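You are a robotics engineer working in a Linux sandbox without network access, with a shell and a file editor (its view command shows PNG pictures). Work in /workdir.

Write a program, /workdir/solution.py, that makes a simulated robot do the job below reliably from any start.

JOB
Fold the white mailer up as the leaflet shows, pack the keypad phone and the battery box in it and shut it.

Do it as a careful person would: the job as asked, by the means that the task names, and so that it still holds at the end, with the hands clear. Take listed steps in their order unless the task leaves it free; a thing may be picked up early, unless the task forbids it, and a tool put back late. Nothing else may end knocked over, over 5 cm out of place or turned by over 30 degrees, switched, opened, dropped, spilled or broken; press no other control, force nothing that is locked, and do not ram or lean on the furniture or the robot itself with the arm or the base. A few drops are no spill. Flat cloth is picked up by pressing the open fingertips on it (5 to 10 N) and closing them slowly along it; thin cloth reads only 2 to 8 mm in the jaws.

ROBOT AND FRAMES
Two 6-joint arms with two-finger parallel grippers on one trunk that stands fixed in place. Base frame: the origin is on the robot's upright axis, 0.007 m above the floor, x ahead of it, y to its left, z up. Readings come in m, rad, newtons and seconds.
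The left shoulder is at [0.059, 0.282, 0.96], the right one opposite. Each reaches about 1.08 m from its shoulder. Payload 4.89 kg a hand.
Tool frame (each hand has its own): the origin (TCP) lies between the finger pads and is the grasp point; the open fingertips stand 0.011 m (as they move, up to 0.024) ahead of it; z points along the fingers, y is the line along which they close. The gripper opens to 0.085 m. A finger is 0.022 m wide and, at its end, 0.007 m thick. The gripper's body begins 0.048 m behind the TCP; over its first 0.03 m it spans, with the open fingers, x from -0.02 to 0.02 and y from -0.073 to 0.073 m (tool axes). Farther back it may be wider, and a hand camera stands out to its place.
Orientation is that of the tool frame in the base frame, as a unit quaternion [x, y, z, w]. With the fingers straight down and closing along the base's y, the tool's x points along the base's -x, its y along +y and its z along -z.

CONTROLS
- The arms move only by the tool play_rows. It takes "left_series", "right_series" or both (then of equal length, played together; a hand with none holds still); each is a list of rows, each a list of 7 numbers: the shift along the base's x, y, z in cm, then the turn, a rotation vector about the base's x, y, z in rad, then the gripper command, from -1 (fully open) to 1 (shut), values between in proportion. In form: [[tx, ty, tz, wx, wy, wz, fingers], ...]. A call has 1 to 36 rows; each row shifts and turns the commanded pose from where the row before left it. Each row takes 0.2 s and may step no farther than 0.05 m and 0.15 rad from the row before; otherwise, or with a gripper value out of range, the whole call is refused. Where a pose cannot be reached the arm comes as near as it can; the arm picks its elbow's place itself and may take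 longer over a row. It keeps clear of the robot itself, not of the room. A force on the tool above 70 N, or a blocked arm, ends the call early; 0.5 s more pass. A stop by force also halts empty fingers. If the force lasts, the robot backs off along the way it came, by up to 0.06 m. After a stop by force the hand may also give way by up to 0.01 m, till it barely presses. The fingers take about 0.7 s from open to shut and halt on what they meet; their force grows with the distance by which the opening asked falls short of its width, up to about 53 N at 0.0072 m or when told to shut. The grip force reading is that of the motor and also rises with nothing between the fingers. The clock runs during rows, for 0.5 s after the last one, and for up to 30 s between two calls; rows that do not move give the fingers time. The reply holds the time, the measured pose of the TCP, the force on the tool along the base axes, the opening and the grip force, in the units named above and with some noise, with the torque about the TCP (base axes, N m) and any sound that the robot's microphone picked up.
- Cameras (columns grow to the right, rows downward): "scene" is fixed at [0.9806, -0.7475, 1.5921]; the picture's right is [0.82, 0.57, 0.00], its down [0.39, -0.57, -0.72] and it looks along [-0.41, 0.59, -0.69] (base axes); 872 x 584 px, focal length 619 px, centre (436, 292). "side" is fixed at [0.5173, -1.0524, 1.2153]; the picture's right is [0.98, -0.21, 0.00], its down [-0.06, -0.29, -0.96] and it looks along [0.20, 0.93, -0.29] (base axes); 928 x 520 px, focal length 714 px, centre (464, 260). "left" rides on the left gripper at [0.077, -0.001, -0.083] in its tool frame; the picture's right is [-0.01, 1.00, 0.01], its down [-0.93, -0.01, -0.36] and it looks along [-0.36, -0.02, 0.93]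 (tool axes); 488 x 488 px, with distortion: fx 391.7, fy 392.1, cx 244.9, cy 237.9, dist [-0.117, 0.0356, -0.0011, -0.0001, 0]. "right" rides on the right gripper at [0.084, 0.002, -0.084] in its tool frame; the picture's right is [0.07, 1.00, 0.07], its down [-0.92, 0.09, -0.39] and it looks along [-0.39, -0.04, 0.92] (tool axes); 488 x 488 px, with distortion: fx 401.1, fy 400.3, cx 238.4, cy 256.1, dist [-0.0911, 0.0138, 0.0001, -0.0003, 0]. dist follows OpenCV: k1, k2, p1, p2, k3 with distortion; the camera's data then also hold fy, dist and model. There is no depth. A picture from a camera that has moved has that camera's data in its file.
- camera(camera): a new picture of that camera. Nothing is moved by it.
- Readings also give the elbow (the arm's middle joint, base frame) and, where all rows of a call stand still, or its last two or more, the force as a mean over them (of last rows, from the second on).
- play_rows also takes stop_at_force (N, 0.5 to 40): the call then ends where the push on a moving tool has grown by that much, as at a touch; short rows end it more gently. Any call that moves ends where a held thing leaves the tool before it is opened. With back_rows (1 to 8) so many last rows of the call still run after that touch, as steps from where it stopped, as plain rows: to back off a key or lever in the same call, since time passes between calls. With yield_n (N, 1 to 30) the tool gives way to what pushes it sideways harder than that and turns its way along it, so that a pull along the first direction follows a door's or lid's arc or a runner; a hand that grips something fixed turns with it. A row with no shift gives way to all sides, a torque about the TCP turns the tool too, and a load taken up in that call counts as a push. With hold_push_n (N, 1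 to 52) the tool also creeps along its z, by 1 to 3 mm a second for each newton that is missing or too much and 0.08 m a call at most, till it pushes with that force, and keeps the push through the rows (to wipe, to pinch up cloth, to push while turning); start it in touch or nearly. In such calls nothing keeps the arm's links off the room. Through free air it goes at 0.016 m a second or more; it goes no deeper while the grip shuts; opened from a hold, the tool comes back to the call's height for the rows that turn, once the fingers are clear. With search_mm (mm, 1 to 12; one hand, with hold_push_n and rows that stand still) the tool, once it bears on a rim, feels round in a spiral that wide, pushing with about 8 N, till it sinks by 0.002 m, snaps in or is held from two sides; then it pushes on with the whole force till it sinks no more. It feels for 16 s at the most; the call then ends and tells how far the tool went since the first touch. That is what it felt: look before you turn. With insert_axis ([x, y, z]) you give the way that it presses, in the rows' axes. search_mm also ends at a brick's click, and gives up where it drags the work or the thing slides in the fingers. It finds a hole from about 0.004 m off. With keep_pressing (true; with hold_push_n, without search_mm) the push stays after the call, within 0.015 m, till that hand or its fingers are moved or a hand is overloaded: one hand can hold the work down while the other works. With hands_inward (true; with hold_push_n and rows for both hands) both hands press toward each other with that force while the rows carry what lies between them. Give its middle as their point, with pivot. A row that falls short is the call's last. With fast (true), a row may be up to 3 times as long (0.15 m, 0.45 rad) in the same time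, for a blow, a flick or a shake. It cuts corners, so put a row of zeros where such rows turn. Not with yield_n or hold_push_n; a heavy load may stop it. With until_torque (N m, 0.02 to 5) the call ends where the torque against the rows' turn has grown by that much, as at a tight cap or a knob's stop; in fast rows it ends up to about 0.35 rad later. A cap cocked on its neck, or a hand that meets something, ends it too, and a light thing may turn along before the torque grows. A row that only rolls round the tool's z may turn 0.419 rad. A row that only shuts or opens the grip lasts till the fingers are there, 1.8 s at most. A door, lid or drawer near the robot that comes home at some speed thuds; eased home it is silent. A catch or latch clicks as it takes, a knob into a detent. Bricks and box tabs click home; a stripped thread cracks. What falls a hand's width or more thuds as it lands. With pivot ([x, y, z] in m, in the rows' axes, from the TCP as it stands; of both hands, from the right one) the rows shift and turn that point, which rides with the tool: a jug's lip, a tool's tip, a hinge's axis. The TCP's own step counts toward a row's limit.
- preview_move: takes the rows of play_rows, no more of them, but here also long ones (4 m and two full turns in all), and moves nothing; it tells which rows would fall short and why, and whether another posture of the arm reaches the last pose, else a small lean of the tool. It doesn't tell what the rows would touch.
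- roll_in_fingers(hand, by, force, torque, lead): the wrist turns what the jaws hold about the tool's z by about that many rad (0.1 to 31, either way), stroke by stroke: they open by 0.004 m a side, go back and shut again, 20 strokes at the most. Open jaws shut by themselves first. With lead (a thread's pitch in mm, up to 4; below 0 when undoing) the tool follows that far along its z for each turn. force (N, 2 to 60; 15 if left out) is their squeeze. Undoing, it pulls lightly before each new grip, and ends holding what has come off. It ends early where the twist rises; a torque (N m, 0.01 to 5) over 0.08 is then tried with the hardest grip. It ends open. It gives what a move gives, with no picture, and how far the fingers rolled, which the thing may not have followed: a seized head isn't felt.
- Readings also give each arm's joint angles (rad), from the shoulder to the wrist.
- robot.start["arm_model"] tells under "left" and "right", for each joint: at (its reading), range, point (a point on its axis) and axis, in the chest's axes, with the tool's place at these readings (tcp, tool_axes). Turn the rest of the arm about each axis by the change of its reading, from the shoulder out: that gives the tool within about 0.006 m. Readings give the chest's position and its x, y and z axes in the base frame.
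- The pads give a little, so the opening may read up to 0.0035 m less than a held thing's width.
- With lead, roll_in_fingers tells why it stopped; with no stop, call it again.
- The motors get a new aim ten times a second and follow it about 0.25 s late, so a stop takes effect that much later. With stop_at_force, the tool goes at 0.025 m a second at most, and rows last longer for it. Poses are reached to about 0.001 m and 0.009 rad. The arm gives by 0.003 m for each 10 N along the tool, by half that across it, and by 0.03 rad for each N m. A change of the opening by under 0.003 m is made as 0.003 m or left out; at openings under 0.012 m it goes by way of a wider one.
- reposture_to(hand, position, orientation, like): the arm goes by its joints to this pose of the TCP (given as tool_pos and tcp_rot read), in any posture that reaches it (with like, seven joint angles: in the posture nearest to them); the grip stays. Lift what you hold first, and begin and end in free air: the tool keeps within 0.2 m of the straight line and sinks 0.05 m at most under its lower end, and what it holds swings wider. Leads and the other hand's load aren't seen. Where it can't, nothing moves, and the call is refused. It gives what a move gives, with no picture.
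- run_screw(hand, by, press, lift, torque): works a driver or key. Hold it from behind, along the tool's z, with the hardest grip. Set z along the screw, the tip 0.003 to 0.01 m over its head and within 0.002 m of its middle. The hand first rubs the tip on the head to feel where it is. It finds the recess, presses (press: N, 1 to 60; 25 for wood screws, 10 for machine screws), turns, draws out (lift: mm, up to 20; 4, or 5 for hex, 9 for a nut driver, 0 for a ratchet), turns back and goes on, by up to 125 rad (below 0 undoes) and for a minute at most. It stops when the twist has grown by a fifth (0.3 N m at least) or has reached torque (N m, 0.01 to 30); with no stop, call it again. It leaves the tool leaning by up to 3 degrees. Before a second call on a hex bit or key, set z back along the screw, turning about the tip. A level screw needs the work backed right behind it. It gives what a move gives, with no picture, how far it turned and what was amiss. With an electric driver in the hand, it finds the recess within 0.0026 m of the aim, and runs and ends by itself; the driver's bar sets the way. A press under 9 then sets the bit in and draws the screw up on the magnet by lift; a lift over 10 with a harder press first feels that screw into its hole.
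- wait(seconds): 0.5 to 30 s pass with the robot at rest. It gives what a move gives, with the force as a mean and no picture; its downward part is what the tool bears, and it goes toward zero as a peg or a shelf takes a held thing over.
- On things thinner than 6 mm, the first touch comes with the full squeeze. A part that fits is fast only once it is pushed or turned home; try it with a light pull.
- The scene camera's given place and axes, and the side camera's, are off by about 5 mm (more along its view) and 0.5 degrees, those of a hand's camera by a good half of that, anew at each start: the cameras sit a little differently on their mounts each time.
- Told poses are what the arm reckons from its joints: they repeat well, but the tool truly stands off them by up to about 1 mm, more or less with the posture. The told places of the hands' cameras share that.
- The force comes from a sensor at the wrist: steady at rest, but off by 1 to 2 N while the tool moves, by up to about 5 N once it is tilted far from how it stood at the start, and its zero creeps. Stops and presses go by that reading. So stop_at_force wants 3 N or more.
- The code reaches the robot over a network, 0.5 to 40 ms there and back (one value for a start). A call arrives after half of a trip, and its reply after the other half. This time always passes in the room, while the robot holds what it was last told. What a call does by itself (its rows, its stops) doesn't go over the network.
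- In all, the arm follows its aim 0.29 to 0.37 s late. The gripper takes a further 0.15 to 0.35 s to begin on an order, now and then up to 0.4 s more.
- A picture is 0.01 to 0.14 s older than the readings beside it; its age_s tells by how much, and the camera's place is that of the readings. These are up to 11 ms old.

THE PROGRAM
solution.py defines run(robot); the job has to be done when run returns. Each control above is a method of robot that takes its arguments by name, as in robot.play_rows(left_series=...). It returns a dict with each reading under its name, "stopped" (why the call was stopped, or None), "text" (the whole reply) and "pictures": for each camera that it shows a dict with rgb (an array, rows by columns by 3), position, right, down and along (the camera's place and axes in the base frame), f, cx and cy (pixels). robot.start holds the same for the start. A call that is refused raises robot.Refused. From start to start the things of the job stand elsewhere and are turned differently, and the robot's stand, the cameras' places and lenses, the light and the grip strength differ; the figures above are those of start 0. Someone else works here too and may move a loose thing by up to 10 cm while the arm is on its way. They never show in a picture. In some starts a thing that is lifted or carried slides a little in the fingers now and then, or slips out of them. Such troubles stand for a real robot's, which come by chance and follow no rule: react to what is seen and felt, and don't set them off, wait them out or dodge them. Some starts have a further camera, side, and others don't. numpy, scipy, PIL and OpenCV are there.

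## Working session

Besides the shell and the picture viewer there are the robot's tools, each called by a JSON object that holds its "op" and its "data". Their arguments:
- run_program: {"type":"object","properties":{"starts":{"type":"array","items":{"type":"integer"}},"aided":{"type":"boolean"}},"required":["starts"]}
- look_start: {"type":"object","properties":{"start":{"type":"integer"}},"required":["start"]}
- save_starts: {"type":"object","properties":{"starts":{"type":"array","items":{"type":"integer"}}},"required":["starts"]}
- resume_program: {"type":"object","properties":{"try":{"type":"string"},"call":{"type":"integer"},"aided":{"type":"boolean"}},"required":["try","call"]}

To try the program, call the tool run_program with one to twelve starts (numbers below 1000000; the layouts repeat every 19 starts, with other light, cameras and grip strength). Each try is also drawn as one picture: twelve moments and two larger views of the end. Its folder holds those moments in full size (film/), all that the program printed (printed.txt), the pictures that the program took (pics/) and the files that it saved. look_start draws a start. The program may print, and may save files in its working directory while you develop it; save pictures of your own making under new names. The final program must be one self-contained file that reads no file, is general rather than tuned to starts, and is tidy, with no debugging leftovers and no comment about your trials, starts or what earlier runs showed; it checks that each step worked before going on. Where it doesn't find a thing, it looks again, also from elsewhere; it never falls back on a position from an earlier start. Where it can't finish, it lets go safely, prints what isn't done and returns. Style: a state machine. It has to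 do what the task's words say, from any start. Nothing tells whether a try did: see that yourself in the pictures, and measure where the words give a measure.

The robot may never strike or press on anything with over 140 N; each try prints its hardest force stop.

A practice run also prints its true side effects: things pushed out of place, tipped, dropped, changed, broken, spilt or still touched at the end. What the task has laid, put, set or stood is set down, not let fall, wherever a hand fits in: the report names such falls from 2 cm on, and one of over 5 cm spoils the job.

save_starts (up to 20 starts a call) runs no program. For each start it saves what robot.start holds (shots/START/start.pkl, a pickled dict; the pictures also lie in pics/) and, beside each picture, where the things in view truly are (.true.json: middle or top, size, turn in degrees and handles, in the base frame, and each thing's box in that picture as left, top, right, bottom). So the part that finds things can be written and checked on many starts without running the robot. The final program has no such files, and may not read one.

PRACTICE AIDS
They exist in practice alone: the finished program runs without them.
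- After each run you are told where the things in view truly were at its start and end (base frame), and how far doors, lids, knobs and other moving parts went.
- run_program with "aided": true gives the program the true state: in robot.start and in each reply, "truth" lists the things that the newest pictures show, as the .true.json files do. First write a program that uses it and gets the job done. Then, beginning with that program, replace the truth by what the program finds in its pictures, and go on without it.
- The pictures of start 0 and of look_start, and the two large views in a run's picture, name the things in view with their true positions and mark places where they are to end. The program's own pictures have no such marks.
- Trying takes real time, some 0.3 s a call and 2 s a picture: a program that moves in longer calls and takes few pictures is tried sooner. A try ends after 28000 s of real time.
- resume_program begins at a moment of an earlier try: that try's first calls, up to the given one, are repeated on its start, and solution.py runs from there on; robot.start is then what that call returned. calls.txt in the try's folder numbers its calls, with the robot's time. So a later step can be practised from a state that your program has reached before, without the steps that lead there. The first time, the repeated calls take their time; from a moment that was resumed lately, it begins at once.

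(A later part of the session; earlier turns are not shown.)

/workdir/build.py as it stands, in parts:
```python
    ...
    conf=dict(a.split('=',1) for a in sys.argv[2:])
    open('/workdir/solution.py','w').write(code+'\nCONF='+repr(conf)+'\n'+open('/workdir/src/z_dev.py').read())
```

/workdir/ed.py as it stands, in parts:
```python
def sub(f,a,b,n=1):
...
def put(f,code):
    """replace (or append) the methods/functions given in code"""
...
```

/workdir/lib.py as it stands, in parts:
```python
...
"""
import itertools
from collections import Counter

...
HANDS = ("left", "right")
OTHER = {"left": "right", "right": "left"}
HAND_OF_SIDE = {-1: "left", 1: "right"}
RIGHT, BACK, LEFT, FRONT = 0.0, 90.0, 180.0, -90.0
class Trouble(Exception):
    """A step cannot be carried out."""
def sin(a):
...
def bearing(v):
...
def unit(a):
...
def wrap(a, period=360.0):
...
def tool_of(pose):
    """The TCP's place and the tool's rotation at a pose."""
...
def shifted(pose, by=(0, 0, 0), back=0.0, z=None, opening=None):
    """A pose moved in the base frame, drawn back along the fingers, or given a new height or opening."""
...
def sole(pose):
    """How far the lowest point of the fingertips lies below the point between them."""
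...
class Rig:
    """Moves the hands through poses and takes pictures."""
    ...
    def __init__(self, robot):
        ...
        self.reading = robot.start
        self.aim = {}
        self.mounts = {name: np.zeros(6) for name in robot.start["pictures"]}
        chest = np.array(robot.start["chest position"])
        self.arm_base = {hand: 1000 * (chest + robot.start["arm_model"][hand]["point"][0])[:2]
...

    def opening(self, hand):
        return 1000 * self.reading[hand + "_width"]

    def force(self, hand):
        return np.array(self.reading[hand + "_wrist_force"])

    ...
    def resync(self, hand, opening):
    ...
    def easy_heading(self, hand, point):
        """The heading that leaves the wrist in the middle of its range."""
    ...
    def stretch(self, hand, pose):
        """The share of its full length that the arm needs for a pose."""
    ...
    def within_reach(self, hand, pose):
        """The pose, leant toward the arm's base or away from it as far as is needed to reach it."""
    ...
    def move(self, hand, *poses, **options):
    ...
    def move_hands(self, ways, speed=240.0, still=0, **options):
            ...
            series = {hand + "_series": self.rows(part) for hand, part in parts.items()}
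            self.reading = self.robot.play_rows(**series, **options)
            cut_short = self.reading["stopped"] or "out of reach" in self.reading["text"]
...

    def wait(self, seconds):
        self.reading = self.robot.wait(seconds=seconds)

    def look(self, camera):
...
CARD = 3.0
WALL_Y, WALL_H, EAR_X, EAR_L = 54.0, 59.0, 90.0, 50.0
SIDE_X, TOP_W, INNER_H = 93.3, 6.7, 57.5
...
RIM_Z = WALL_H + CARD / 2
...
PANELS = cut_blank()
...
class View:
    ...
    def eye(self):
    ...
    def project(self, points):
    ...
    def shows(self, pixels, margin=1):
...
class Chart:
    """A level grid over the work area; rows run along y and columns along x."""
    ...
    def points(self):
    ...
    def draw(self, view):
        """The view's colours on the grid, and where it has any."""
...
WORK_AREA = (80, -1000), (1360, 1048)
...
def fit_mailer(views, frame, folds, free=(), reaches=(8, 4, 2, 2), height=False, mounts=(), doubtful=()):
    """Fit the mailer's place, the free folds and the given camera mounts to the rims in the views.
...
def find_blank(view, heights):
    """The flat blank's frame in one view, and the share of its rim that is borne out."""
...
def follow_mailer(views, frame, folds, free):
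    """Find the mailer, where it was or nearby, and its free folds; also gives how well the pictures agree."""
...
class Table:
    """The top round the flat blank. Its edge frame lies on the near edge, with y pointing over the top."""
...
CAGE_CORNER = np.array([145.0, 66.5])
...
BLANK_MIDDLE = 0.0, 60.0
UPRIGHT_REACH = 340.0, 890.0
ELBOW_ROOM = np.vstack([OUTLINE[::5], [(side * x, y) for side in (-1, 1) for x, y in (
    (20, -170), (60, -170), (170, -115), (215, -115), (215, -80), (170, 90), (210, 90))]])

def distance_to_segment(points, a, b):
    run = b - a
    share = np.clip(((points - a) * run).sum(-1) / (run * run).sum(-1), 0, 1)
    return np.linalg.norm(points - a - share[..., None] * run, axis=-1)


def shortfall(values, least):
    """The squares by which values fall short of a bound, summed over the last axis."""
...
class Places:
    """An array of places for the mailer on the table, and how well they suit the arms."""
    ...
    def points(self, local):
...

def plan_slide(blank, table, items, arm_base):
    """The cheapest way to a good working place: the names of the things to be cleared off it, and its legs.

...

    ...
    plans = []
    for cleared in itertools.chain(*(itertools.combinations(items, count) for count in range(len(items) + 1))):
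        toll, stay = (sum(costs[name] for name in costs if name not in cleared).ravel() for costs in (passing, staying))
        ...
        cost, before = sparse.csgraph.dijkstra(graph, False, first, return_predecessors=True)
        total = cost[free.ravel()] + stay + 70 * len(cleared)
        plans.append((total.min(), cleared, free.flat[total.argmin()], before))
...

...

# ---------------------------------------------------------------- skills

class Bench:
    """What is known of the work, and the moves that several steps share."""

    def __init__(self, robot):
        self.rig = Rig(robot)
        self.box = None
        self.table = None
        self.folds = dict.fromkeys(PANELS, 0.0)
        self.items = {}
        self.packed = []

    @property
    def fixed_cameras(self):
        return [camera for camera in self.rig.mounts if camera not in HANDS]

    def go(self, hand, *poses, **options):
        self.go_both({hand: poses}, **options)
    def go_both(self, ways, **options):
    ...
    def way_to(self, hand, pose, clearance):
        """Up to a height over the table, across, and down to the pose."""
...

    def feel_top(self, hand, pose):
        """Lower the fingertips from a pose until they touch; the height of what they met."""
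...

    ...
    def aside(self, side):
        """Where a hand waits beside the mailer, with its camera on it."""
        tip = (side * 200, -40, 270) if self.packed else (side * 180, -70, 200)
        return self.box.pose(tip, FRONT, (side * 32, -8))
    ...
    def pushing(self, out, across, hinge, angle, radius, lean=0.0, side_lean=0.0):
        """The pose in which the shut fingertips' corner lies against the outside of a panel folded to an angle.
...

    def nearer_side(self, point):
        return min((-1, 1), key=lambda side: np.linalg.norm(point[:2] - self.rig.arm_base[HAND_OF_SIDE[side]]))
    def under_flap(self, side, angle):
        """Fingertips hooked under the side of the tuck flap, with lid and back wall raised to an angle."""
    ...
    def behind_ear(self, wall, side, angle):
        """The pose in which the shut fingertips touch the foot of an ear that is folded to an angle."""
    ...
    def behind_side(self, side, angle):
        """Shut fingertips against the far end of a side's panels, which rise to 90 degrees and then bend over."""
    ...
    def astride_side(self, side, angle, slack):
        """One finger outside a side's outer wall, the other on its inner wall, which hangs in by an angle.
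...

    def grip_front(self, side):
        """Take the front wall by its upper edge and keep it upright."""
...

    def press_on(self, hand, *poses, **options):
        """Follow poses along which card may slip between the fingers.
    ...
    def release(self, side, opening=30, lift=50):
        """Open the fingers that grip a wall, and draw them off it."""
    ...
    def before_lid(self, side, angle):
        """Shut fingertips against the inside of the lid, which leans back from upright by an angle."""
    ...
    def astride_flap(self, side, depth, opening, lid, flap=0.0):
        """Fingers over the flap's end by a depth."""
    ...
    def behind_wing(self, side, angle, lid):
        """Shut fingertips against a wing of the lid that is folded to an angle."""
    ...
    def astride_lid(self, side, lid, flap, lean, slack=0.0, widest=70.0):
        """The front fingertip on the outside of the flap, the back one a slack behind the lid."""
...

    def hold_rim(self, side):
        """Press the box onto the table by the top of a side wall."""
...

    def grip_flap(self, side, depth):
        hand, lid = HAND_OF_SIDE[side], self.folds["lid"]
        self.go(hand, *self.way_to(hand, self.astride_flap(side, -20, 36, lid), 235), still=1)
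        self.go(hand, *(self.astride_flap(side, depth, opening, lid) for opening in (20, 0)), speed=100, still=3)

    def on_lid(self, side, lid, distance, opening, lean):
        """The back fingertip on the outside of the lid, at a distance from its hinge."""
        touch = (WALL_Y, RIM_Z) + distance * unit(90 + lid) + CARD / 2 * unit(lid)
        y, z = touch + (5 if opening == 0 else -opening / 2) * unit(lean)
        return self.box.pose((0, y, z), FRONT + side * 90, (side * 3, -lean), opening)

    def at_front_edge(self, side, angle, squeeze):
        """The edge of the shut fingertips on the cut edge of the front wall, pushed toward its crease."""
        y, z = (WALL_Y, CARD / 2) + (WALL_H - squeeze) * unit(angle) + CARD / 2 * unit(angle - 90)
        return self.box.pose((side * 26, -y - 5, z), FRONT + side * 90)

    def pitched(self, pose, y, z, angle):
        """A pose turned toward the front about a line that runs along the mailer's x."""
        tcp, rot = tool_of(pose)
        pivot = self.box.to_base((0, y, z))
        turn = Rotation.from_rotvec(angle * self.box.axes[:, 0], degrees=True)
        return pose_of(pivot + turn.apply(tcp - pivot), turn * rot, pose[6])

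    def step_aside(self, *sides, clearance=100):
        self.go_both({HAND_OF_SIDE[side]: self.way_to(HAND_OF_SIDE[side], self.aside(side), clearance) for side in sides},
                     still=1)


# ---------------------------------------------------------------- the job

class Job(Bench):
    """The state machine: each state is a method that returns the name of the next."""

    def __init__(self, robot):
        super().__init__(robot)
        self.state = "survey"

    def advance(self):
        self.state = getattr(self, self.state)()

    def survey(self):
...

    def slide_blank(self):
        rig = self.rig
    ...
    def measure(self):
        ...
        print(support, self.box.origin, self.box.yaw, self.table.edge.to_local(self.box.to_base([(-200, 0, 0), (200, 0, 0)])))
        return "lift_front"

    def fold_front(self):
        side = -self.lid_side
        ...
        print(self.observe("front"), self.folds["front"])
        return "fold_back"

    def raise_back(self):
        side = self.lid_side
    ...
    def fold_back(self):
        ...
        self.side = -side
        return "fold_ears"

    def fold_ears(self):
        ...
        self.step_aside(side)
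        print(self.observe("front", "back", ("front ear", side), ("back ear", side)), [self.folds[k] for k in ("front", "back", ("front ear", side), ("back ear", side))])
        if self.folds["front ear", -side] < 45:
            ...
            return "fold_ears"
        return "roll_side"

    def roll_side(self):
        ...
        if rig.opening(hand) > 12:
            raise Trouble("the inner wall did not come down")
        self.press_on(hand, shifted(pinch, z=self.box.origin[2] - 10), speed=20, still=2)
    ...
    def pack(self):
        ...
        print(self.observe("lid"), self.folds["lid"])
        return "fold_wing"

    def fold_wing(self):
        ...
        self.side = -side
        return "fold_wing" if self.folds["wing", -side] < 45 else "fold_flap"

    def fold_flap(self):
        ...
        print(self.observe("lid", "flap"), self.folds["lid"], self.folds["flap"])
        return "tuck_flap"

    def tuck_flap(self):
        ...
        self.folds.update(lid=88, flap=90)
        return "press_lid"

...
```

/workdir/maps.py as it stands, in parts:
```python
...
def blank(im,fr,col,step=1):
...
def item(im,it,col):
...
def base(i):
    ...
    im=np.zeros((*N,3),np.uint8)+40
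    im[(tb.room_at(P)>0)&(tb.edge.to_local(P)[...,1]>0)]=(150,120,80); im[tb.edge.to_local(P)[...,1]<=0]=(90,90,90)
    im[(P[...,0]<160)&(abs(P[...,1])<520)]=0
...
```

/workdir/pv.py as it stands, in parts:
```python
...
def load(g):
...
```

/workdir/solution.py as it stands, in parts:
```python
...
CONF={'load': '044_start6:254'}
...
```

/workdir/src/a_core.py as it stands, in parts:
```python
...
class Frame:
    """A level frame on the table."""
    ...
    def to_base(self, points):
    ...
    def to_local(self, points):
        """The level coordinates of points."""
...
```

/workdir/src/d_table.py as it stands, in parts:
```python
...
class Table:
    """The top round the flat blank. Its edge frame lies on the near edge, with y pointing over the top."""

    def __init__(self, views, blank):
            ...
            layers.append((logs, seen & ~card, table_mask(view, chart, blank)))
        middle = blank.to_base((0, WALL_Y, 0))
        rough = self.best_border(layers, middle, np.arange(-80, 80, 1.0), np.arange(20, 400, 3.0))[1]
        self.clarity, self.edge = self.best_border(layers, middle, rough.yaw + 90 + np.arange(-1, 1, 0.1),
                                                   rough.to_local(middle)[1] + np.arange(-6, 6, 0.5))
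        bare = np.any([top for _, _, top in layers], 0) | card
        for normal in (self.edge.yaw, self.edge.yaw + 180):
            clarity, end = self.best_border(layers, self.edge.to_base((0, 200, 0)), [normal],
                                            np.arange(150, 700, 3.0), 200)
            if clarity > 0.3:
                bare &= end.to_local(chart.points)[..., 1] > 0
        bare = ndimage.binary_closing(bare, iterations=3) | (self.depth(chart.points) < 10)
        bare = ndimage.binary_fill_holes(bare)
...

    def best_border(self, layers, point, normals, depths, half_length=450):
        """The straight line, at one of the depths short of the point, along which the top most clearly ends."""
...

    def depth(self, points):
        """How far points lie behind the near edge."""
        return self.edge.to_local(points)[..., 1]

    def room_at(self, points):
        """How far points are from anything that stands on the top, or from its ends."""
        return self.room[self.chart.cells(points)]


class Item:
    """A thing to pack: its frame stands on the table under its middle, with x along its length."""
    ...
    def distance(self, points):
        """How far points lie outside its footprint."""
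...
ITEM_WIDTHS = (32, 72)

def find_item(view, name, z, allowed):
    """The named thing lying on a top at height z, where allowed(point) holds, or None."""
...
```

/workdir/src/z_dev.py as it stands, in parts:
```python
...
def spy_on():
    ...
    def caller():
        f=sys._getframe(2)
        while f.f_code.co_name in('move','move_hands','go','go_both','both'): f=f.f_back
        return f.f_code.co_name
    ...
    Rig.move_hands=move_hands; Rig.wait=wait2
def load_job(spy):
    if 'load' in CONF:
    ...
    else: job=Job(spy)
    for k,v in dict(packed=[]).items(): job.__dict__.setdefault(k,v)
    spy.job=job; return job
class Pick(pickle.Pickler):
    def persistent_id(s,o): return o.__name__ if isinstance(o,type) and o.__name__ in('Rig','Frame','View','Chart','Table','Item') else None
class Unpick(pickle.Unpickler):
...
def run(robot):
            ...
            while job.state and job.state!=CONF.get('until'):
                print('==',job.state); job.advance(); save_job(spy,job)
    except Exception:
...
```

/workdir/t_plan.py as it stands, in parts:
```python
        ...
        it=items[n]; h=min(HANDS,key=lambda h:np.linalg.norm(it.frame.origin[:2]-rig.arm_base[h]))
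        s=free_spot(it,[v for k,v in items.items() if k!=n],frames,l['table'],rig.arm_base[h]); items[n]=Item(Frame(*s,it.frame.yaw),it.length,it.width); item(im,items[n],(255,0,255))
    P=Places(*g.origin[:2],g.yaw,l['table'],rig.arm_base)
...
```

View /workdir/v/o.png

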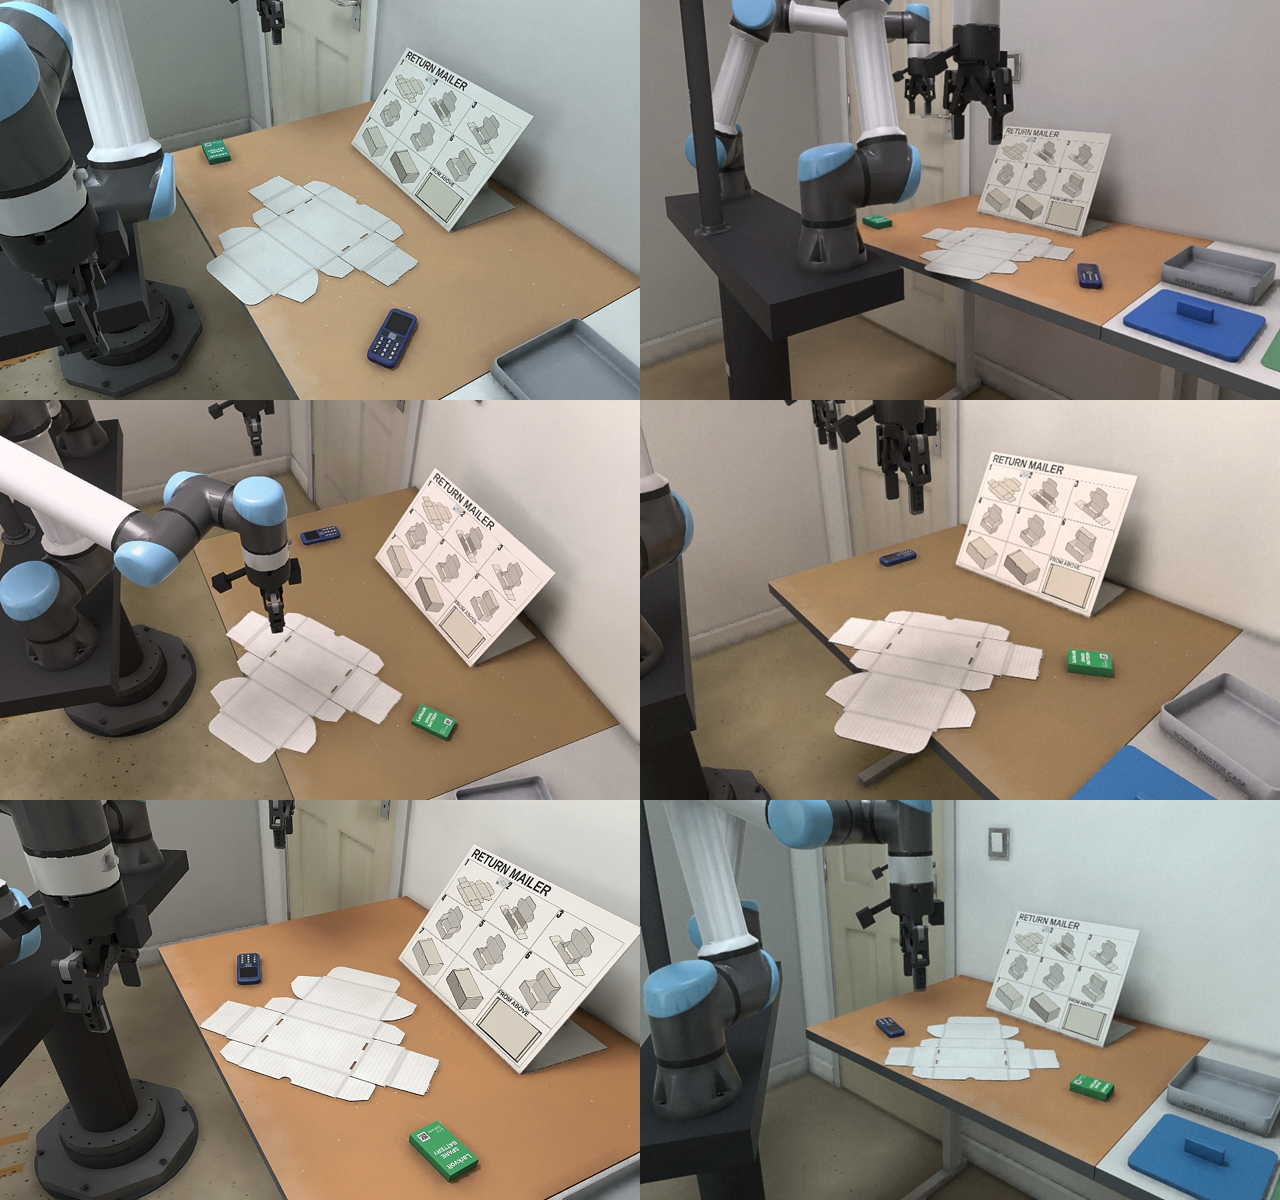

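```bash
cd /workdir && cat > /tmp/e.py <<'E'
from ed import *
s=open('src/d_table.py').read()
a=s.index('        middle = blank.to_base((0, WALL_Y, 0))'); b=s.index('    def best_border')
s=s[:a]+'''        middle = blank.to_base((0, WALL_Y, 0))
        edge = self.best_border(layers, middle, np.arange(-80, 80, 0.5), np.arange(20, 400, 3.0), 450)[1]
        ends = [self.best_border(layers, edge.to_base((0, 200, 0)), edge.yaw + turn + np.arange(-1, 1.1, 0.5),
                                 np.arange(100, 750, 3.0), 200) for turn in (0, 180)]
        self.edges = [edge] + [end for clarity, end in ends if clarity > 0.25]
        bare = ndimage.binary_closing(np.any([top for _, _, top in layers], 0) | card, iterations=3)
        depth = self.depth(chart.points)
        self.room = chart.cell * ndimage.distance_transform_edt(
            ndimage.binary_fill_holes((bare | (depth < 15)) & (depth > -220)))

'''+s[b:]
s=s.replace('depths, half_length=450)','depths, half_length)').replace('Its edge frame lies on the near edge, with y pointing over the top.','Its near edge and its ends are frames with y pointing over the top.')
open('src/d_table.py','w').write(s)
put('d','''
    def depth(self, points):
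        """How far points lie within the edges."""
        return np.min([edge.to_local(points)[..., 1] for edge in self.edges], 0)

    def room_at(self, points):
        """How far points are from what stands at the back of the top."""
        return self.room[self.chart.cells(points)]
''')
put('d','''
def find_item(view, name, z, table):
    """The named thing lying on the table at height z, or None."""
    chart = Chart(*WORK_AREA, z + Item.HEIGHT / 2, 1.5)
    colours, seen = chart.draw(view)
    coloured = cv2.morphologyEx(np.uint8(has_colour_of(name, colours) & seen), cv2.MORPH_CLOSE, np.ones((7, 7)))
    best = 0.75, None
    for contour in cv2.findContours(coloured, cv2.RETR_EXTERNAL, cv2.CHAIN_APPROX_SIMPLE)[0]:
        centre, cells, angle = rect = cv2.minAreaRect(contour)
        frame = Frame(*(chart.low + chart.cell * np.array(centre)), z, angle + 90 * (cells[1] > cells[0]))
        slant = np.abs(frame.to_local(view.eye)) / (view.eye[2] - z)
        length, width = chart.cell * (np.sort(cells)[::-1] + 1) - 0.8 * Item.HEIGHT * slant
        corners = np.c_[chart.low + chart.cell * cv2.boxPoints(rect), [chart.z] * 4]
        sized = ITEM_LENGTHS[name][0] < length < ITEM_LENGTHS[name][1] and ITEM_WIDTHS[0] < width < ITEM_WIDTHS[1]
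        on_table = min(table.depth(frame.origin), table.room_at(frame.origin)) > 0
        if sized and on_table and view.shows(view.project(corners), 4).all():
            squareness = cv2.contourArea(cv2.convexHull(contour)) / np.prod(cells)
            if squareness > best[0]:
                best = squareness, Item(frame, length, width)
    return best[1]

def lies_inside(view, name, box):
    """Whether the named thing shows through the opening of the folded box."""
    opening = np.stack(np.meshgrid(np.arange(-78, 79), np.arange(-46, 47), RIM_Z), -1)[:, :, 0]
    pixels = view.project(box.to_base(opening))
    return np.sum(has_colour_of(name, view.colours(pixels)) & view.shows(pixels)) > 400
''')
sub('d','def find_item(','''def has_colour_of(name, colours):
    red, green, blue = np.moveaxis(colours + 8, -1, 0)
    if name == "phone":
        return (blue > 1.2 * red) & (blue > 1.1 * green) & (red < 110)
    return (green > 1.3 * red) & (green > 1.1 * blue)


def find_item(''')
put('e','''
def free_spot(item, others, frames, table, arm_base, side):
    """The nearest place in easy reach of a side's arm where a thing is clear of the others and of the blank's frames."""
    steps = np.arange(-450, 451, 15)
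    dx, dy, turn = (axis.ravel() for axis in np.meshgrid(steps, steps, (-70, -35, 0, 35, 70)))
    x, y, z = item.frame.origin
    places = Places(x + dx, y + dy, item.frame.yaw + turn, table, arm_base)
    rim = places.points([(a * item.length / 2, b * item.width / 2) for a in (-1, 0, 1) for b in (-1, 1)])
    swept = cKDTree(np.vstack([frame.origin[:2] + share * ELBOW_ROOM @ frame.axes[:2, :2].T
                               for frame in frames for share in (0.25, 0.5, 0.75, 1)]))
    span = places.span(side, [(0, 0)])
    cost = (shortfall(swept.query(rim)[0], 40) + shortfall(table.room_at(rim), 70) + shortfall(table.depth(rim), 35)
            + sum(shortfall(other.distance(rim), 45) for other in others)
            + shortfall(span, UPRIGHT_REACH[0]) + shortfall(-span, 30 - UPRIGHT_REACH[1]))
    best = np.argmin(4 * cost + np.hypot(dx, dy) + np.abs(turn))
    return Frame(x + dx[best], y + dy[best], z, item.frame.yaw + turn[best])
''')
sub('e','70 * len(cleared)','100 * len(cleared)')
E
python3 /tmp/e.py && python3 build.py && sed -i 's/tb\.edge\./tb.edges[0]./g' mk_lay.py && sed -i 's/tb.edge.to_local(P)\[...,1\]/tb.depth(P)/g' maps.py && python3 mk_lay.py >/dev/null && python3 - <<'E'
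s=open('/workdir/t_plan.py').read()
s=s.replace("rig.arm_base[h]); items[n]=Item(Frame(*s,it.frame.yaw)","rig.arm_base,1 if h=='right' else -1); items[n]=Item(s")
open('/workdir/t_plan.py','w').write(s)
E
python3 t_plan.py
```

```text
0 ('battery box',) ['c10'] [617.  83.] -96 strain [296, 14] far [792, 833] depth 45 1.4s
1 () ['d4', 'c20'] [ 637. -109.] -83 strain [246, 89] far [861, 804] depth 63 1.4s
2 () ['c10'] [634.  40.] -97 strain [162, 5] far [825, 825] depth 48 1.2s
3 ('battery box',) ['c21', 'c26', 'c4'] [ 473. -410.] -66 strain [991, 1049] far [879, 605] depth 53 1.4s
4 () ['c25', 'd3'] [633. 154.] -108 strain [1763, 148] far [803, 847] depth 44 1.4s
5 ('phone',) ['d4', 'c21', 'c26'] [ 556. -316.] -70 strain [996, 879] far [878, 694] depth 29 1.8s
6 () ['c9'] [544.  12.] -72 strain [91, 248] far [690, 792] depth 79 1.3s
7 ('phone',) ['d3', 'c7', 'c19'] [625.  14.] -90 strain [156, 0] far [813, 823] depth 49 1.3s
8 ('phone',) ['c19', 'c24'] [565. -23.] -100 strain [195, 39] far [798, 727] depth 79 1.4s
9 () ['c5'] [616.  58.] -95 strain [208, 2] far [798, 823] depth 51 1.4s
10 () ['c19', 'd2', 'c14'] [648. 130.] -101 strain [998, 126] far [816, 868] depth 43 1.2s
11 ('phone',) ['c12', 'c9'] [640.  85.] -100 strain [514, 33] far [820, 843] depth 43 1.5s
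12 ('battery box',) ['c28'] [612. -22.] -85 strain [157, 1] far [803, 809] depth 47 1.4s
13 () ['c11'] [ 617. -168.] -75 strain [340, 184] far [851, 780] depth 64 1.4s
14 ('phone',) ['c31'] [535. -16.] -101 strain [147, 105] far [773, 700] depth 106 1.5s
15 () ['c20', 'c15'] [600.  -5.] -90 strain [156, 0] far [798, 792] depth 52 1.4s
16 () ['c9'] [630. 218.] -110 strain [1502, 348] far [785, 873] depth 55 1.2s
17 ('phone',) ['c32', 'c16'] [581. -42.] -99 strain [202, 45] far [821, 737] depth 104 1.4s
18 () ['c13', 'c6'] [619.  71.] -98 strain [267, 4] far [802, 824] depth 48 1.3s
```

View /workdir/v/o.png

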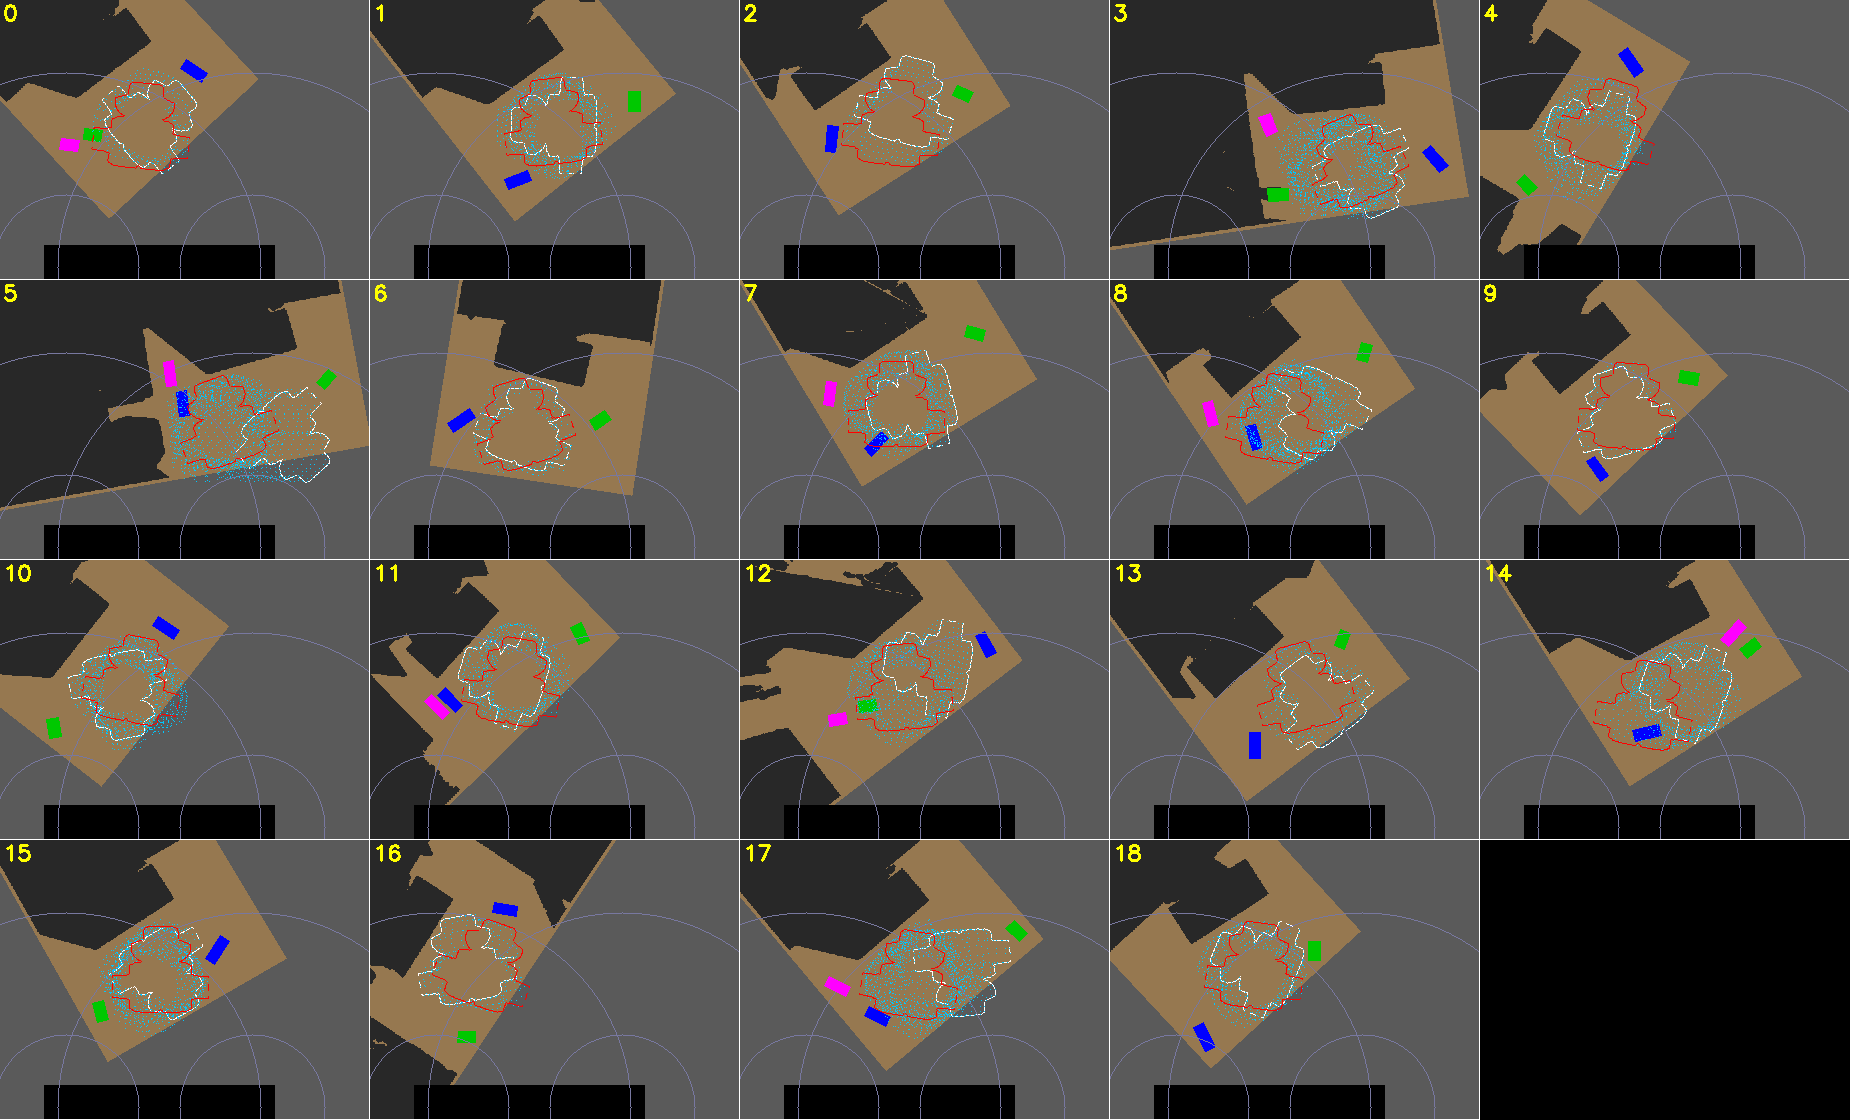

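```bash
cd /workdir && cat > /tmp/e.py <<'E'
import re
old=open('/workdir/src_v4/f_job.py').read()
def m(name):
    return re.search(r'^    def %s\(.*\n(?:(?:     .*)?\n)*'%name,old+'\n',re.M).group().rstrip('\n')+'\n\n'
poses='''

# ---------------------------------------------------------------- hand poses at the mailer
# A side is -1 for the mailer's left, which the left hand works, and 1 for its right.

class Poses:
    """Where the fingertips go for each fold, given the mailer's frame and the angles of its folds."""

    def __init__(self, box):
        self.box = box
        self.folds = dict.fromkeys(PANELS, 0.0)

    def is_rolled(self, *sides):
        return all(self.folds["outer", side] > 80 for side in sides)

'''+''.join(m(n) for n in 'aside pitched at_front_edge pushing under_flap behind_ear behind_side astride_side before_lid swung astride_flap behind_wing astride_lid on_lid'.split())
poses=poses.replace('if self.packed else','if self.is_rolled(-1, 1) else')
open('/workdir/src/f_poses.py','w').write(poses.rstrip('\n')+'\n')
bench='''

# ---------------------------------------------------------------- skills

class Bench(Poses):
    """What is known of the work, and the looks and moves that several states share."""

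    def __init__(self, robot):
        self.rig = Rig(robot)
        super().__init__(Frame(np.mean(UPRIGHT_REACH), 0, self.rig.shoulder_height - 200, FRONT))
        self.table = None
        self.items = {}
        self.packed = set()
        self.pressing = set()

    # ---- moving

'''+m('go')+m('go_both')+m('press_on')+m('way_to')+'''    def step_aside(self, *sides, clearance=100):
        ways = {HAND_OF_SIDE[side]: self.way_to(HAND_OF_SIDE[side], self.aside(side), clearance) for side in sides}
        self.go_both(ways, still=1)

    def rest(self, *hands):
        """Draw hands back in front of their shoulders."""
        poses = {hand: np.r_[self.rig.arm_base[hand] + (290, 0), self.rig.shoulder_height + 100, 180, 0, 0, 0]
                 for hand in hands}
        self.go_both({hand: self.way_to(hand, pose, 240) for hand, pose in poses.items()})

'''+m('nearer_side')+m('feel_top')+'''    # ---- looking

    def fixed_views(self):
        return [self.rig.look(camera) for camera in self.rig.mounts if camera not in HANDS]

    def look_at(self, hand, target, distance, turn=0.0, lean=0.0, opening=0.0):
        """Bring a hand's camera over the target and take a picture."""
        heading = self.rig.easy_heading(hand, target) + turn
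        pose = np.r_[target, heading, lean * unit(heading), opening]
        for _ in range(40):
            pose[:3] = target + tool_of(pose)[1].apply([0.3 * distance - 80, 0, 107 - 0.95 * distance])
            if self.rig.stretch(hand, pose) < 0.95:
                break
            pose[4:6] += unit(heading - turn)
        self.go(hand, *self.way_to(hand, pose, 235 if self.folds["back"] > 45 else 100), still=1)
        return self.rig.look(hand)

    def overview(self, hand, target):
        """A wide picture of the table round the target, or as near it as the arm easily gets."""
        out = target[:2] - self.rig.arm_base[hand]
        near = self.rig.arm_base[hand] + np.clip(np.hypot(*out), 480, 780) * unit(bearing(out))
        self.rest(OTHER[hand])
        return self.look_at(hand, np.r_[near, target[2]], 520, lean=12, opening=85)

    def view_table(self, side, depth=220):
        """A wide picture of the table to one side of the mailer."""
        edge = self.table.edges[0]
        target = edge.to_base((edge.to_local(self.box.origin)[0] + side * 330, depth, 0))
        return self.overview(HAND_OF_SIDE[side], target)

    def note_items(self, views):
        """Note where the views first show each thing to pack; returns the names of those seen."""
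        seen = {}
        for name, view in itertools.product(ITEM_LENGTHS, views):
            item = name not in seen and find_item(view, name, self.box.origin[2], self.table)
            if item:
                seen[name] = item
        self.items.update(seen)
        return set(seen)

    def locate(self, name):
        """Find a thing where it was last seen or, failing that, anywhere on the table."""
        def looks():
            if name in self.items:
                spot = self.items[name].frame.origin
                yield [self.look_at(HAND_OF_SIDE[self.choose_grasp(self.items[name])[0]], spot, 370, opening=85)]
            for hand in HANDS:
                yield [self.overview(hand, self.box.origin)]
            for depth, side in itertools.product((120, 360), (-1, 1)):
                yield [self.view_table(side, depth), *self.fixed_views()]

        if not any(name in self.note_items(views) for views in looks()):
            raise Trouble(f"the {name} is not to be seen")
        return self.items[name]

    def observe(self, *free):
        """Bring the mailer's place, the named folds and its contents up to date; returns how far it has moved."""
        views = [self.rig.look(hand) for hand in HANDS if self.rig.aim[hand][2] > self.box.origin[2] + 65]
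        box, folds, support = follow_mailer(views + self.fixed_views(), self.box, self.folds, free)
        if support < 0.4:
            raise Trouble("the mailer is not to be seen")
        moved = np.linalg.norm(box.origin - self.box.origin) + 2 * abs(wrap(box.yaw - self.box.yaw))
        self.box, self.folds = box, folds
        if self.is_rolled(-1, 1):
            self.packed |= {name for name in ITEM_LENGTHS for view in views if lies_inside(view, name, box)}
        return moved

    # ---- holding the mailer

    def bear_down(self, side, touch, force, clearance, swerve=0.0):
        """Go past the pose of first touch until the arm's give makes the force; then ease the sideways load."""
        rig, hand = self.rig, HAND_OF_SIDE[side]
        above = shifted(touch, self.box.axes @ (side * swerve, 0, 35))
        self.go(hand, *self.way_to(hand, above, clearance), still=2)
        unloaded = rig.force(hand)
        self.pressing.add(side)
        self.go(hand, shifted(touch, (0, 0, 12)), shifted(touch, (0, 0, -force / 2.1)), speed=40, still=2)
        self.go(hand, shifted(rig.aim[hand], (0.28, 0.28, 0) * (rig.force(hand) - unloaded)))

    def hold(self, side, x, y, lean=22, force=30, turn=0, clearance=90):
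        """Press the flat card onto the table with one hand's shut fingertips."""
        pose = self.box.pose((side * x, y, CARD), FRONT + side * turn, (side * lean, 0))
        pose = self.rig.within_reach(HAND_OF_SIDE[side], pose)
        self.bear_down(side, shifted(pose, (0, 0, sole(pose))), force, clearance)

    def hold_rim(self, side):
        """Press the box onto the table by the top of a side wall, unless that hand does so already."""
        if side not in self.pressing:
            pose = self.box.pose((side * (SIDE_X + 5), -15, RIM_Z), FRONT + side * 90, (side * 17, 0))
            self.bear_down(side, pose, 32, 110, swerve=12)

    def let_go(self, side):
        """Unload a hand, if it presses, along the way in which it is loaded, and lift it."""
        if side in self.pressing:
            self.pressing.remove(side)
            hand = HAND_OF_SIDE[side]
            unloaded = np.r_[self.rig.pose(hand, 0)[:3], self.rig.aim[hand][3:]]
            self.go(hand, unloaded, shifted(unloaded, (0, 0, 12)), speed=50)

'''+m('grip_front')+m('release')+'''    def grip_flap(self, side, depth):
        hand, angles = HAND_OF_SIDE[side], (self.folds["lid"], self.folds["flap"])
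        self.go(hand, *self.way_to(hand, self.astride_flap(side, -20, 36, *angles), 235), still=1)
        self.go(hand, *(self.astride_flap(side, depth, opening, *angles) for opening in (20, 0)), speed=100, still=3)

    def release_flap(self, side, depth):
        hand = HAND_OF_SIDE[side]
        self.press_on(hand, shifted(self.rig.aim[hand], opening=26), still=2)
        self.press_on(hand, shifted(self.rig.aim[hand], back=depth + 25), speed=150)
        self.step_aside(side, clearance=240)

    def square_back_wall(self, side):
        """Push the back wall upright from behind, by a wing of the lid."""
        def at(x, y):
            return self.box.pose((side * x, y, 122), FRONT, (side * 40, 0))

        hand = HAND_OF_SIDE[side]
        self.go(hand, at(175, 95))
        self.go(hand, at(112, 95), at(112, 52), speed=90, still=6)
        self.go(hand, at(112, 95), at(190, 95), speed=140)

    # ---- carrying things

    def way_in(self, side, item):
        """The points, in the mailer's frame, by which a side's hand brings a thing round the lid to the box."""
        x, y = self.box.to_local(item.frame.origin)
        return [(side * 200, y), (side * 200, 0)] if y > 0 else [min(np.hypot(x, y), 190) * unit(bearing((x, y)))]

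    def choose_grasp(self, item):
        """The side, the heading and the lean along the thing with which its long sides are best reached."""
        def awkwardness(grasp):
            side, heading, lean = grasp
            hand, pose = HAND_OF_SIDE[side], item.frame.pose((0, 0, 4), heading, (lean, 0))
            strain = abs(self.rig.stretch(hand, pose) - 0.6)
            twist = abs(wrap(pose[3] - self.rig.easy_heading(hand, pose)))
            across = -side * self.box.to_local(pose)[0] if self.is_rolled(-1, 1) else side * pose[1]
            gate = self.box.to_base((*self.way_in(side, item)[-1], 0))
            over_floor = self.is_rolled(-1, 1) and self.table.depth(gate) < 0
            return 180 * max(strain - 0.375, 0) + 0.2 * abs(lean) + twist / 2000 + (across + 250 * over_floor) / 800

        return min(itertools.product((-1, 1), (RIGHT, LEFT), range(-36, 37, 3)), key=awkwardness)

    def over_item(self, grasp, frame, height, opening):
        side, heading, lean = grasp
        pose = self.rig.within_reach(HAND_OF_SIDE[side], frame.pose((0, 0, 4), heading, (lean, 0), opening))
        return shifted(pose, z=frame.origin[2] + max(height, sole(pose) + 2))

    def grip_gently(self, hand, width):
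        """Shut the fingers step by step until they meet something."""
        for opening in np.arange(width + 3, ITEM_WIDTHS[0], -3.2):
            self.go(hand, shifted(self.rig.aim[hand], opening=opening), still=1)
            if self.rig.is_gripping(hand):
                return
        raise Trouble("there was nothing between the fingers")

    def pick(self, name, grasp):
        """Take a thing by its long sides and lift it just clear of what else lies on the table."""
        hand = HAND_OF_SIDE[grasp[0]]
        clearance = 235 if self.is_rolled(-1, 1) else 100
        for _ in range(3):
            aimed_at = self.items[name].frame
            self.go(hand, *self.way_to(hand, self.over_item(grasp, aimed_at, 90, 85), clearance), still=1)
            self.note_items([self.rig.look(hand)])
            item, clearance = self.items[name], 90
            if np.linalg.norm(item.frame.origin - aimed_at.origin) < 12:
                break
        opening = min(85, item.width + 22)
        self.go(hand, self.over_item(grasp, item.frame, 32, opening), speed=150)
        self.go(hand, self.over_item(grasp, item.frame, 4, opening), speed=25, stop_at_force=8)
        self.grip_gently(hand, item.width)
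        self.go(hand, shifted(self.rig.aim[hand], (0, 0, CARRY_LIFT)), speed=60)

    def set_down(self, hand, lowest):
        """Lower the carried thing until it rests, or to a height over the table, and open the fingers a little."""
        rig = self.rig
        rig.move(hand, shifted(rig.aim[hand], z=self.box.origin[2] + lowest), speed=20, stop_at_force=4)
        self.press_on(hand, shifted(rig.aim[hand], (0, 0, 1), opening=min(85, rig.opening(hand) + 7)), still=2)
        self.go(hand, shifted(rig.aim[hand], (0, 0, 70)))

    def shift_item(self, name, taken):
        """Put a thing where an upright hand reaches it and it is clear of the taken points."""
        side, *_ = grasp = self.choose_grasp(self.items[name])
        hand = HAND_OF_SIDE[side]
        self.rest(OTHER[hand])
        self.pick(name, grasp)
        item, held = self.items[name], self.rig.aim[hand]
        others = [other for key, other in self.items.items() if key != name and key not in self.packed]
        spot = free_spot(item, others, taken, self.table, self.rig.arm_base, side)
        turned = Frame(*spot.origin, spot.yaw - item.frame.yaw)
        self.go(hand, turned.pose((0, 0, held[2] - spot.origin[2]), held[3], held[4:6], held[6]), speed=150)
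        self.set_down(hand, 1)
        item.frame = spot

    def withdraw(self):
        """Set down what is carried, let go of the card, and draw both hands back along their fingers."""
        rig = self.rig
        for side in sorted((-1, 1), key=lambda side: side in self.pressing):
            hand = HAND_OF_SIDE[side]
            with contextlib.suppress(Trouble):
                self.let_go(side)
                if rig.is_gripping(hand) and rig.opening(hand) > ITEM_WIDTHS[0]:
                    self.set_down(hand, 1)
                elif rig.aim[hand][6] > 0 or rig.is_gripping(hand):
                    self.press_on(hand, shifted(rig.aim[hand], opening=min(85, rig.opening(hand) + 14)), still=2)
                if rig.aim[hand][2] < self.box.origin[2] + 190:
                    self.press_on(hand, shifted(rig.aim[hand], back=70), speed=80, still=2)
            rig.resync(hand, rig.aim[hand][6])
'''
import os
if os.path.exists('/workdir/src/f_job.py'): os.remove('/workdir/src/f_job.py'); os.remove('/workdir/src/g_steps.py')
open('/workdir/src/g_bench.py','w').write(bench.replace('class Bench(Poses):','CARRY_LIFT = 24.0\n\n\nclass Bench(Poses):'))
from ed import *
sub('a','import itertools\nfrom collections import Counter','import contextlib\nimport itertools\nfrom collections import Counter, namedtuple')
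sub('a','''        self.aim = {}
''','''        self.aim = {}
        self.clicks = 0
''')
sub('a','''    def force(self, hand):''','''    def is_gripping(self, hand):
        return self.opening(hand) > self.aim[hand][6] + 1.2

    def force(self, hand):''')
sub('a','''    def opening(self, hand):''','''    def take(self, reading):
        self.reading = reading
        self.clicks += reading["text"].count("click")

    def opening(self, hand):''')
sub('a','self.reading = self.robot.play_rows(**series, **options)','self.take(self.robot.play_rows(**series, **options))')
sub('a','self.reading = self.robot.wait(seconds=seconds)','self.take(self.robot.wait(seconds=seconds))')
E
python3 /tmp/e.py
cat > src/h_steps.py <<'E'


# ---------------------------------------------------------------- the job

Stage = namedtuple("Stage", "state side least")


def stages_led_by(lead):
    """The leaflet's steps: the state, the side that works, and the least angles (or count) that it must leave."""
    def ears(side):
        return {("front ear", side): 75, ("back ear", side): 75}

    return [Stage("lift_front", lead, {"front": 20}),
            Stage("raise_back", lead, {"back": 17}),
            Stage("fold_front", -lead, {"front": 72}),
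            Stage("fold_back", lead, {"back": 72}),
            *(Stage("fold_ears", side, ears(side)) for side in (-lead, lead)),
            *(Stage("roll_side", side, {("outer", side): 80}) for side in (lead, -lead)),
            *(Stage("pack", 0, {"packed": count}) for count in (1, 2)),
            *(Stage("fold_wing", side, {("wing", side): 80}) for side in (-lead, lead)),
            Stage("fold_flap", lead, {"flap": 42}),
            Stage("tuck_flap", lead, {"lid": 72}),
            Stage("press_lid", lead, {"lid": 78})]


class Job(Bench):
    """The state machine: each state is a method that returns the name of the next, or None at the end."""

    MOST_RECOVERIES, MOST_PLANS = 4, 10

    def __init__(self, robot):
        super().__init__(robot)
        self.state = "survey"
        self.visits = Counter()
        self.stages = []
        self.legs = []
        self.cleared = []

    @property
    def side(self):
        return self.stages[0].side

    def advance(self):
        self.visits[self.state] += 1
        try:
            self.state = getattr(self, self.state)()
        except (Trouble, self.rig.robot.Refused) as trouble:
            print(f"{self.state}: {trouble}")
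            self.state = "recover" if self.visits["recover"] < self.MOST_RECOVERIES else "give_up"

    def stage_is_done(self):
        reached = {**self.folds, "packed": len(self.packed)}
        return all(reached[name] >= least for name, least in self.stages[0].least.items())

    # ---- between the stages

    def check(self):
        """Go on to the next stage if the last look bears this one out."""
        if not self.stage_is_done():
            raise Trouble(f"{self.stages[0].state} did not take")
        self.stages.pop(0)
        self.visits.clear()
        return self.stages[0].state if self.stages else "finish"

    def recover(self):
        """Let go, look at the work with both hands' cameras, and take the stage up again."""
        self.withdraw()
        if not self.stages:
            self.rest(*HANDS)
            return "survey"
        self.step_aside(-1, 1, clearance=240)
        loose = ("floor", "front", "back") if self.folds["back"] < 45 else ("lid",)
        self.observe(*self.stages[0].least, *loose)
        return "check" if self.stage_is_done() else self.stages[0].state

    def give_up(self):
        self.withdraw()
        with contextlib.suppress(Trouble):
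            self.rest(*HANDS)
        print("Not done:", ", ".join(stage.state.replace("_", " ") for stage in self.stages or stages_led_by(1)))

    def finish(self):
        print("The mailer is folded, packed and shut.")

    # ---- getting the flat blank into place

    def survey(self):
        """Find the flat blank, the table and the things to pack."""
        def spot_blank(views):
            heights = self.rig.shoulder_height - np.arange(120, 340, 50)
            blank, support = max((find_blank(view, heights) for view in views), key=lambda found: found[1])
            if support > 0.5:
                self.box = blank
            return support > 0.5

        spotted = spot_blank(self.fixed_views())
        views = [self.overview(hand, self.box.to_base((*BLANK_MIDDLE, 0))) for hand in HANDS]
        self.rest(*HANDS)
        views += self.fixed_views()
        if not spotted and not spot_blank(views):
            raise Trouble("the flat mailer is not to be seen")
        self.box, _, support = fit_mailer(views, self.box, {}, reaches=(25, 16, 8, 4, 2), height=True,
                                          mounts=[view.mount for view in views])
        if support < 0.5:
            raise Trouble("the cameras do not agree on the flat mailer")
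        self.table = Table(views, self.box)
        views = [self.view_table(side) for side in (-1, 1)] + views
        self.table = Table(views, self.box)
        for name in set(ITEM_LENGTHS) - self.note_items(views):
            self.locate(name)
        return "plan"

    def plan(self):
        """Choose the next move that brings the blank to where both arms can fold it."""
        movable = [name for name in self.items if name not in self.cleared]
        self.in_the_way, self.legs = plan_slide(self.box, self.table, self.items, movable, self.rig.arm_base)
        if self.in_the_way:
            return "make_room"
        if not self.legs or self.visits["plan"] > self.MOST_PLANS:
            return "measure"
        return "drag_blank" if self.legs[0][0] is None else "slide_blank"

    def make_room(self):
        name = self.in_the_way[0]
        frames = [self.box] + [frame for _, leg in self.legs for frame in leg]
        self.rest(*HANDS)
        self.locate(name)
        self.shift_item(name, covered(ELBOW_ROOM, frames))
        self.cleared.append(name)
        return "plan"

    def drag_blank(self):
        """Press lightly on the blank's middle and draw it along; it lags a little behind the fingers."""
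        start, end = (frame.to_base((*BLANK_MIDDLE, 0)) for frame in (self.box, self.legs[0][1][-1]))
        side = self.nearer_side((start + end) / 2)
        hand = HAND_OF_SIDE[side]
        self.rest(OTHER[hand])
        above = self.rig.within_reach(hand, np.r_[start + (0, 0, 18), self.rig.easy_heading(hand, start), 0, 0, 0])
        self.go(hand, *self.way_to(hand, above, 70))
        self.bear_down(side, shifted(above, z=self.feel_top(hand, above) + sole(above)), 10, 0)
        self.go(hand, shifted(self.rig.aim[hand], 1.25 * (end - start)), speed=60)
        self.let_go(side)
        self.box = self.legs[0][1][-1]
        self.look_at(hand, end, 420)
        self.observe()
        return "plan"

    def slide_blank(self):
        """Cage the blank between both hands' fingertips and take it along the plan's first leg."""
        rig, (cage, frames) = self.rig, self.legs[0]

        def caging(side, frame, slack, lift):
            pose = frame.pose((*(side * cage * (CAGE_CORNER + slack)), 0), headings[side])
            pose = rig.within_reach(HAND_OF_SIDE[side], pose)
            return shifted(pose, z=tops[side] + sole(pose) + lift)

        def twist(side, heading):
            spots = [frame.pose((*(side * cage * CAGE_CORNER), 0), heading) for frame in frames]
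            return max(abs(wrap(spot[3] - rig.easy_heading(HAND_OF_SIDE[side], spot))) for spot in spots)

        def both(way, **options):
            self.go_both({hand: way(side) for side, hand in HAND_OF_SIDE.items()}, **options)

        headings = {side: min((FRONT, BACK), key=lambda heading: twist(side, heading)) for side in (-1, 1)}
        tops = dict.fromkeys((-1, 1), self.box.origin[2])
        loose, tight = (7, 14), (-0.9, -0.4)
        both(lambda side: self.way_to(HAND_OF_SIDE[side], caging(side, self.box, loose, 75), 75), still=1)
        if self.observe() > 10:
            return "plan"
        both(lambda side: [caging(side, self.box, loose, 14)], speed=150)
        for side, hand in HAND_OF_SIDE.items():
            tops[side] = self.feel_top(hand, rig.aim[hand])
        both(lambda side: [caging(side, self.box, slack, -0.5) for slack in (loose, tight)], speed=25)
        both(lambda side: [caging(side, frame, tight, -0.3) for frame in frames], speed=110)
        both(lambda side: [caging(side, frames[-1], (5, 5), lift) for lift in (0, 120)], still=1)
        self.box = frames[-1]
        self.observe()
        return "plan"

    def measure(self):
        """Fix the table's height by touch, and the blank's place and the cameras' mounts from close views."""
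        rig, middle = self.rig, self.box.to_base((0, 30, 0))
        place = Places(*self.box.origin[:2], self.box.yaw, self.table, rig.arm_base)
        lead = min((-1, 1), key=place.strain)
        hand = HAND_OF_SIDE[lead]
        probe = rig.within_reach(hand, self.box.pose((0, 15, 15), FRONT))
        self.rest(OTHER[hand])
        self.go(hand, *self.way_to(hand, probe, 90))
        top = self.feel_top(hand, probe) - CARD
        views = []
        for hand in (hand, OTHER[hand]):
            views += [self.look_at(hand, middle, *stance) for stance in ((300, -75), (300, 75), (400, 0, 20))]
            self.rest(hand)
        self.box, _, support = fit_mailer(views + self.fixed_views(), Frame(*self.box.origin[:2], top, self.box.yaw), {},
                                          reaches=(10, 6, 3, 2, 2), mounts=list(rig.mounts.values()))
        if support < 0.7:
            raise Trouble("the flat mailer is not where it was")
        self.stages = stages_led_by(lead)
        self.visits.clear()
        return self.stages[0].state

    # ---- front and back wall

    def lift_front(self):
        """Lift the front wall off the table by the friction of a fingertip pressed against its edge."""
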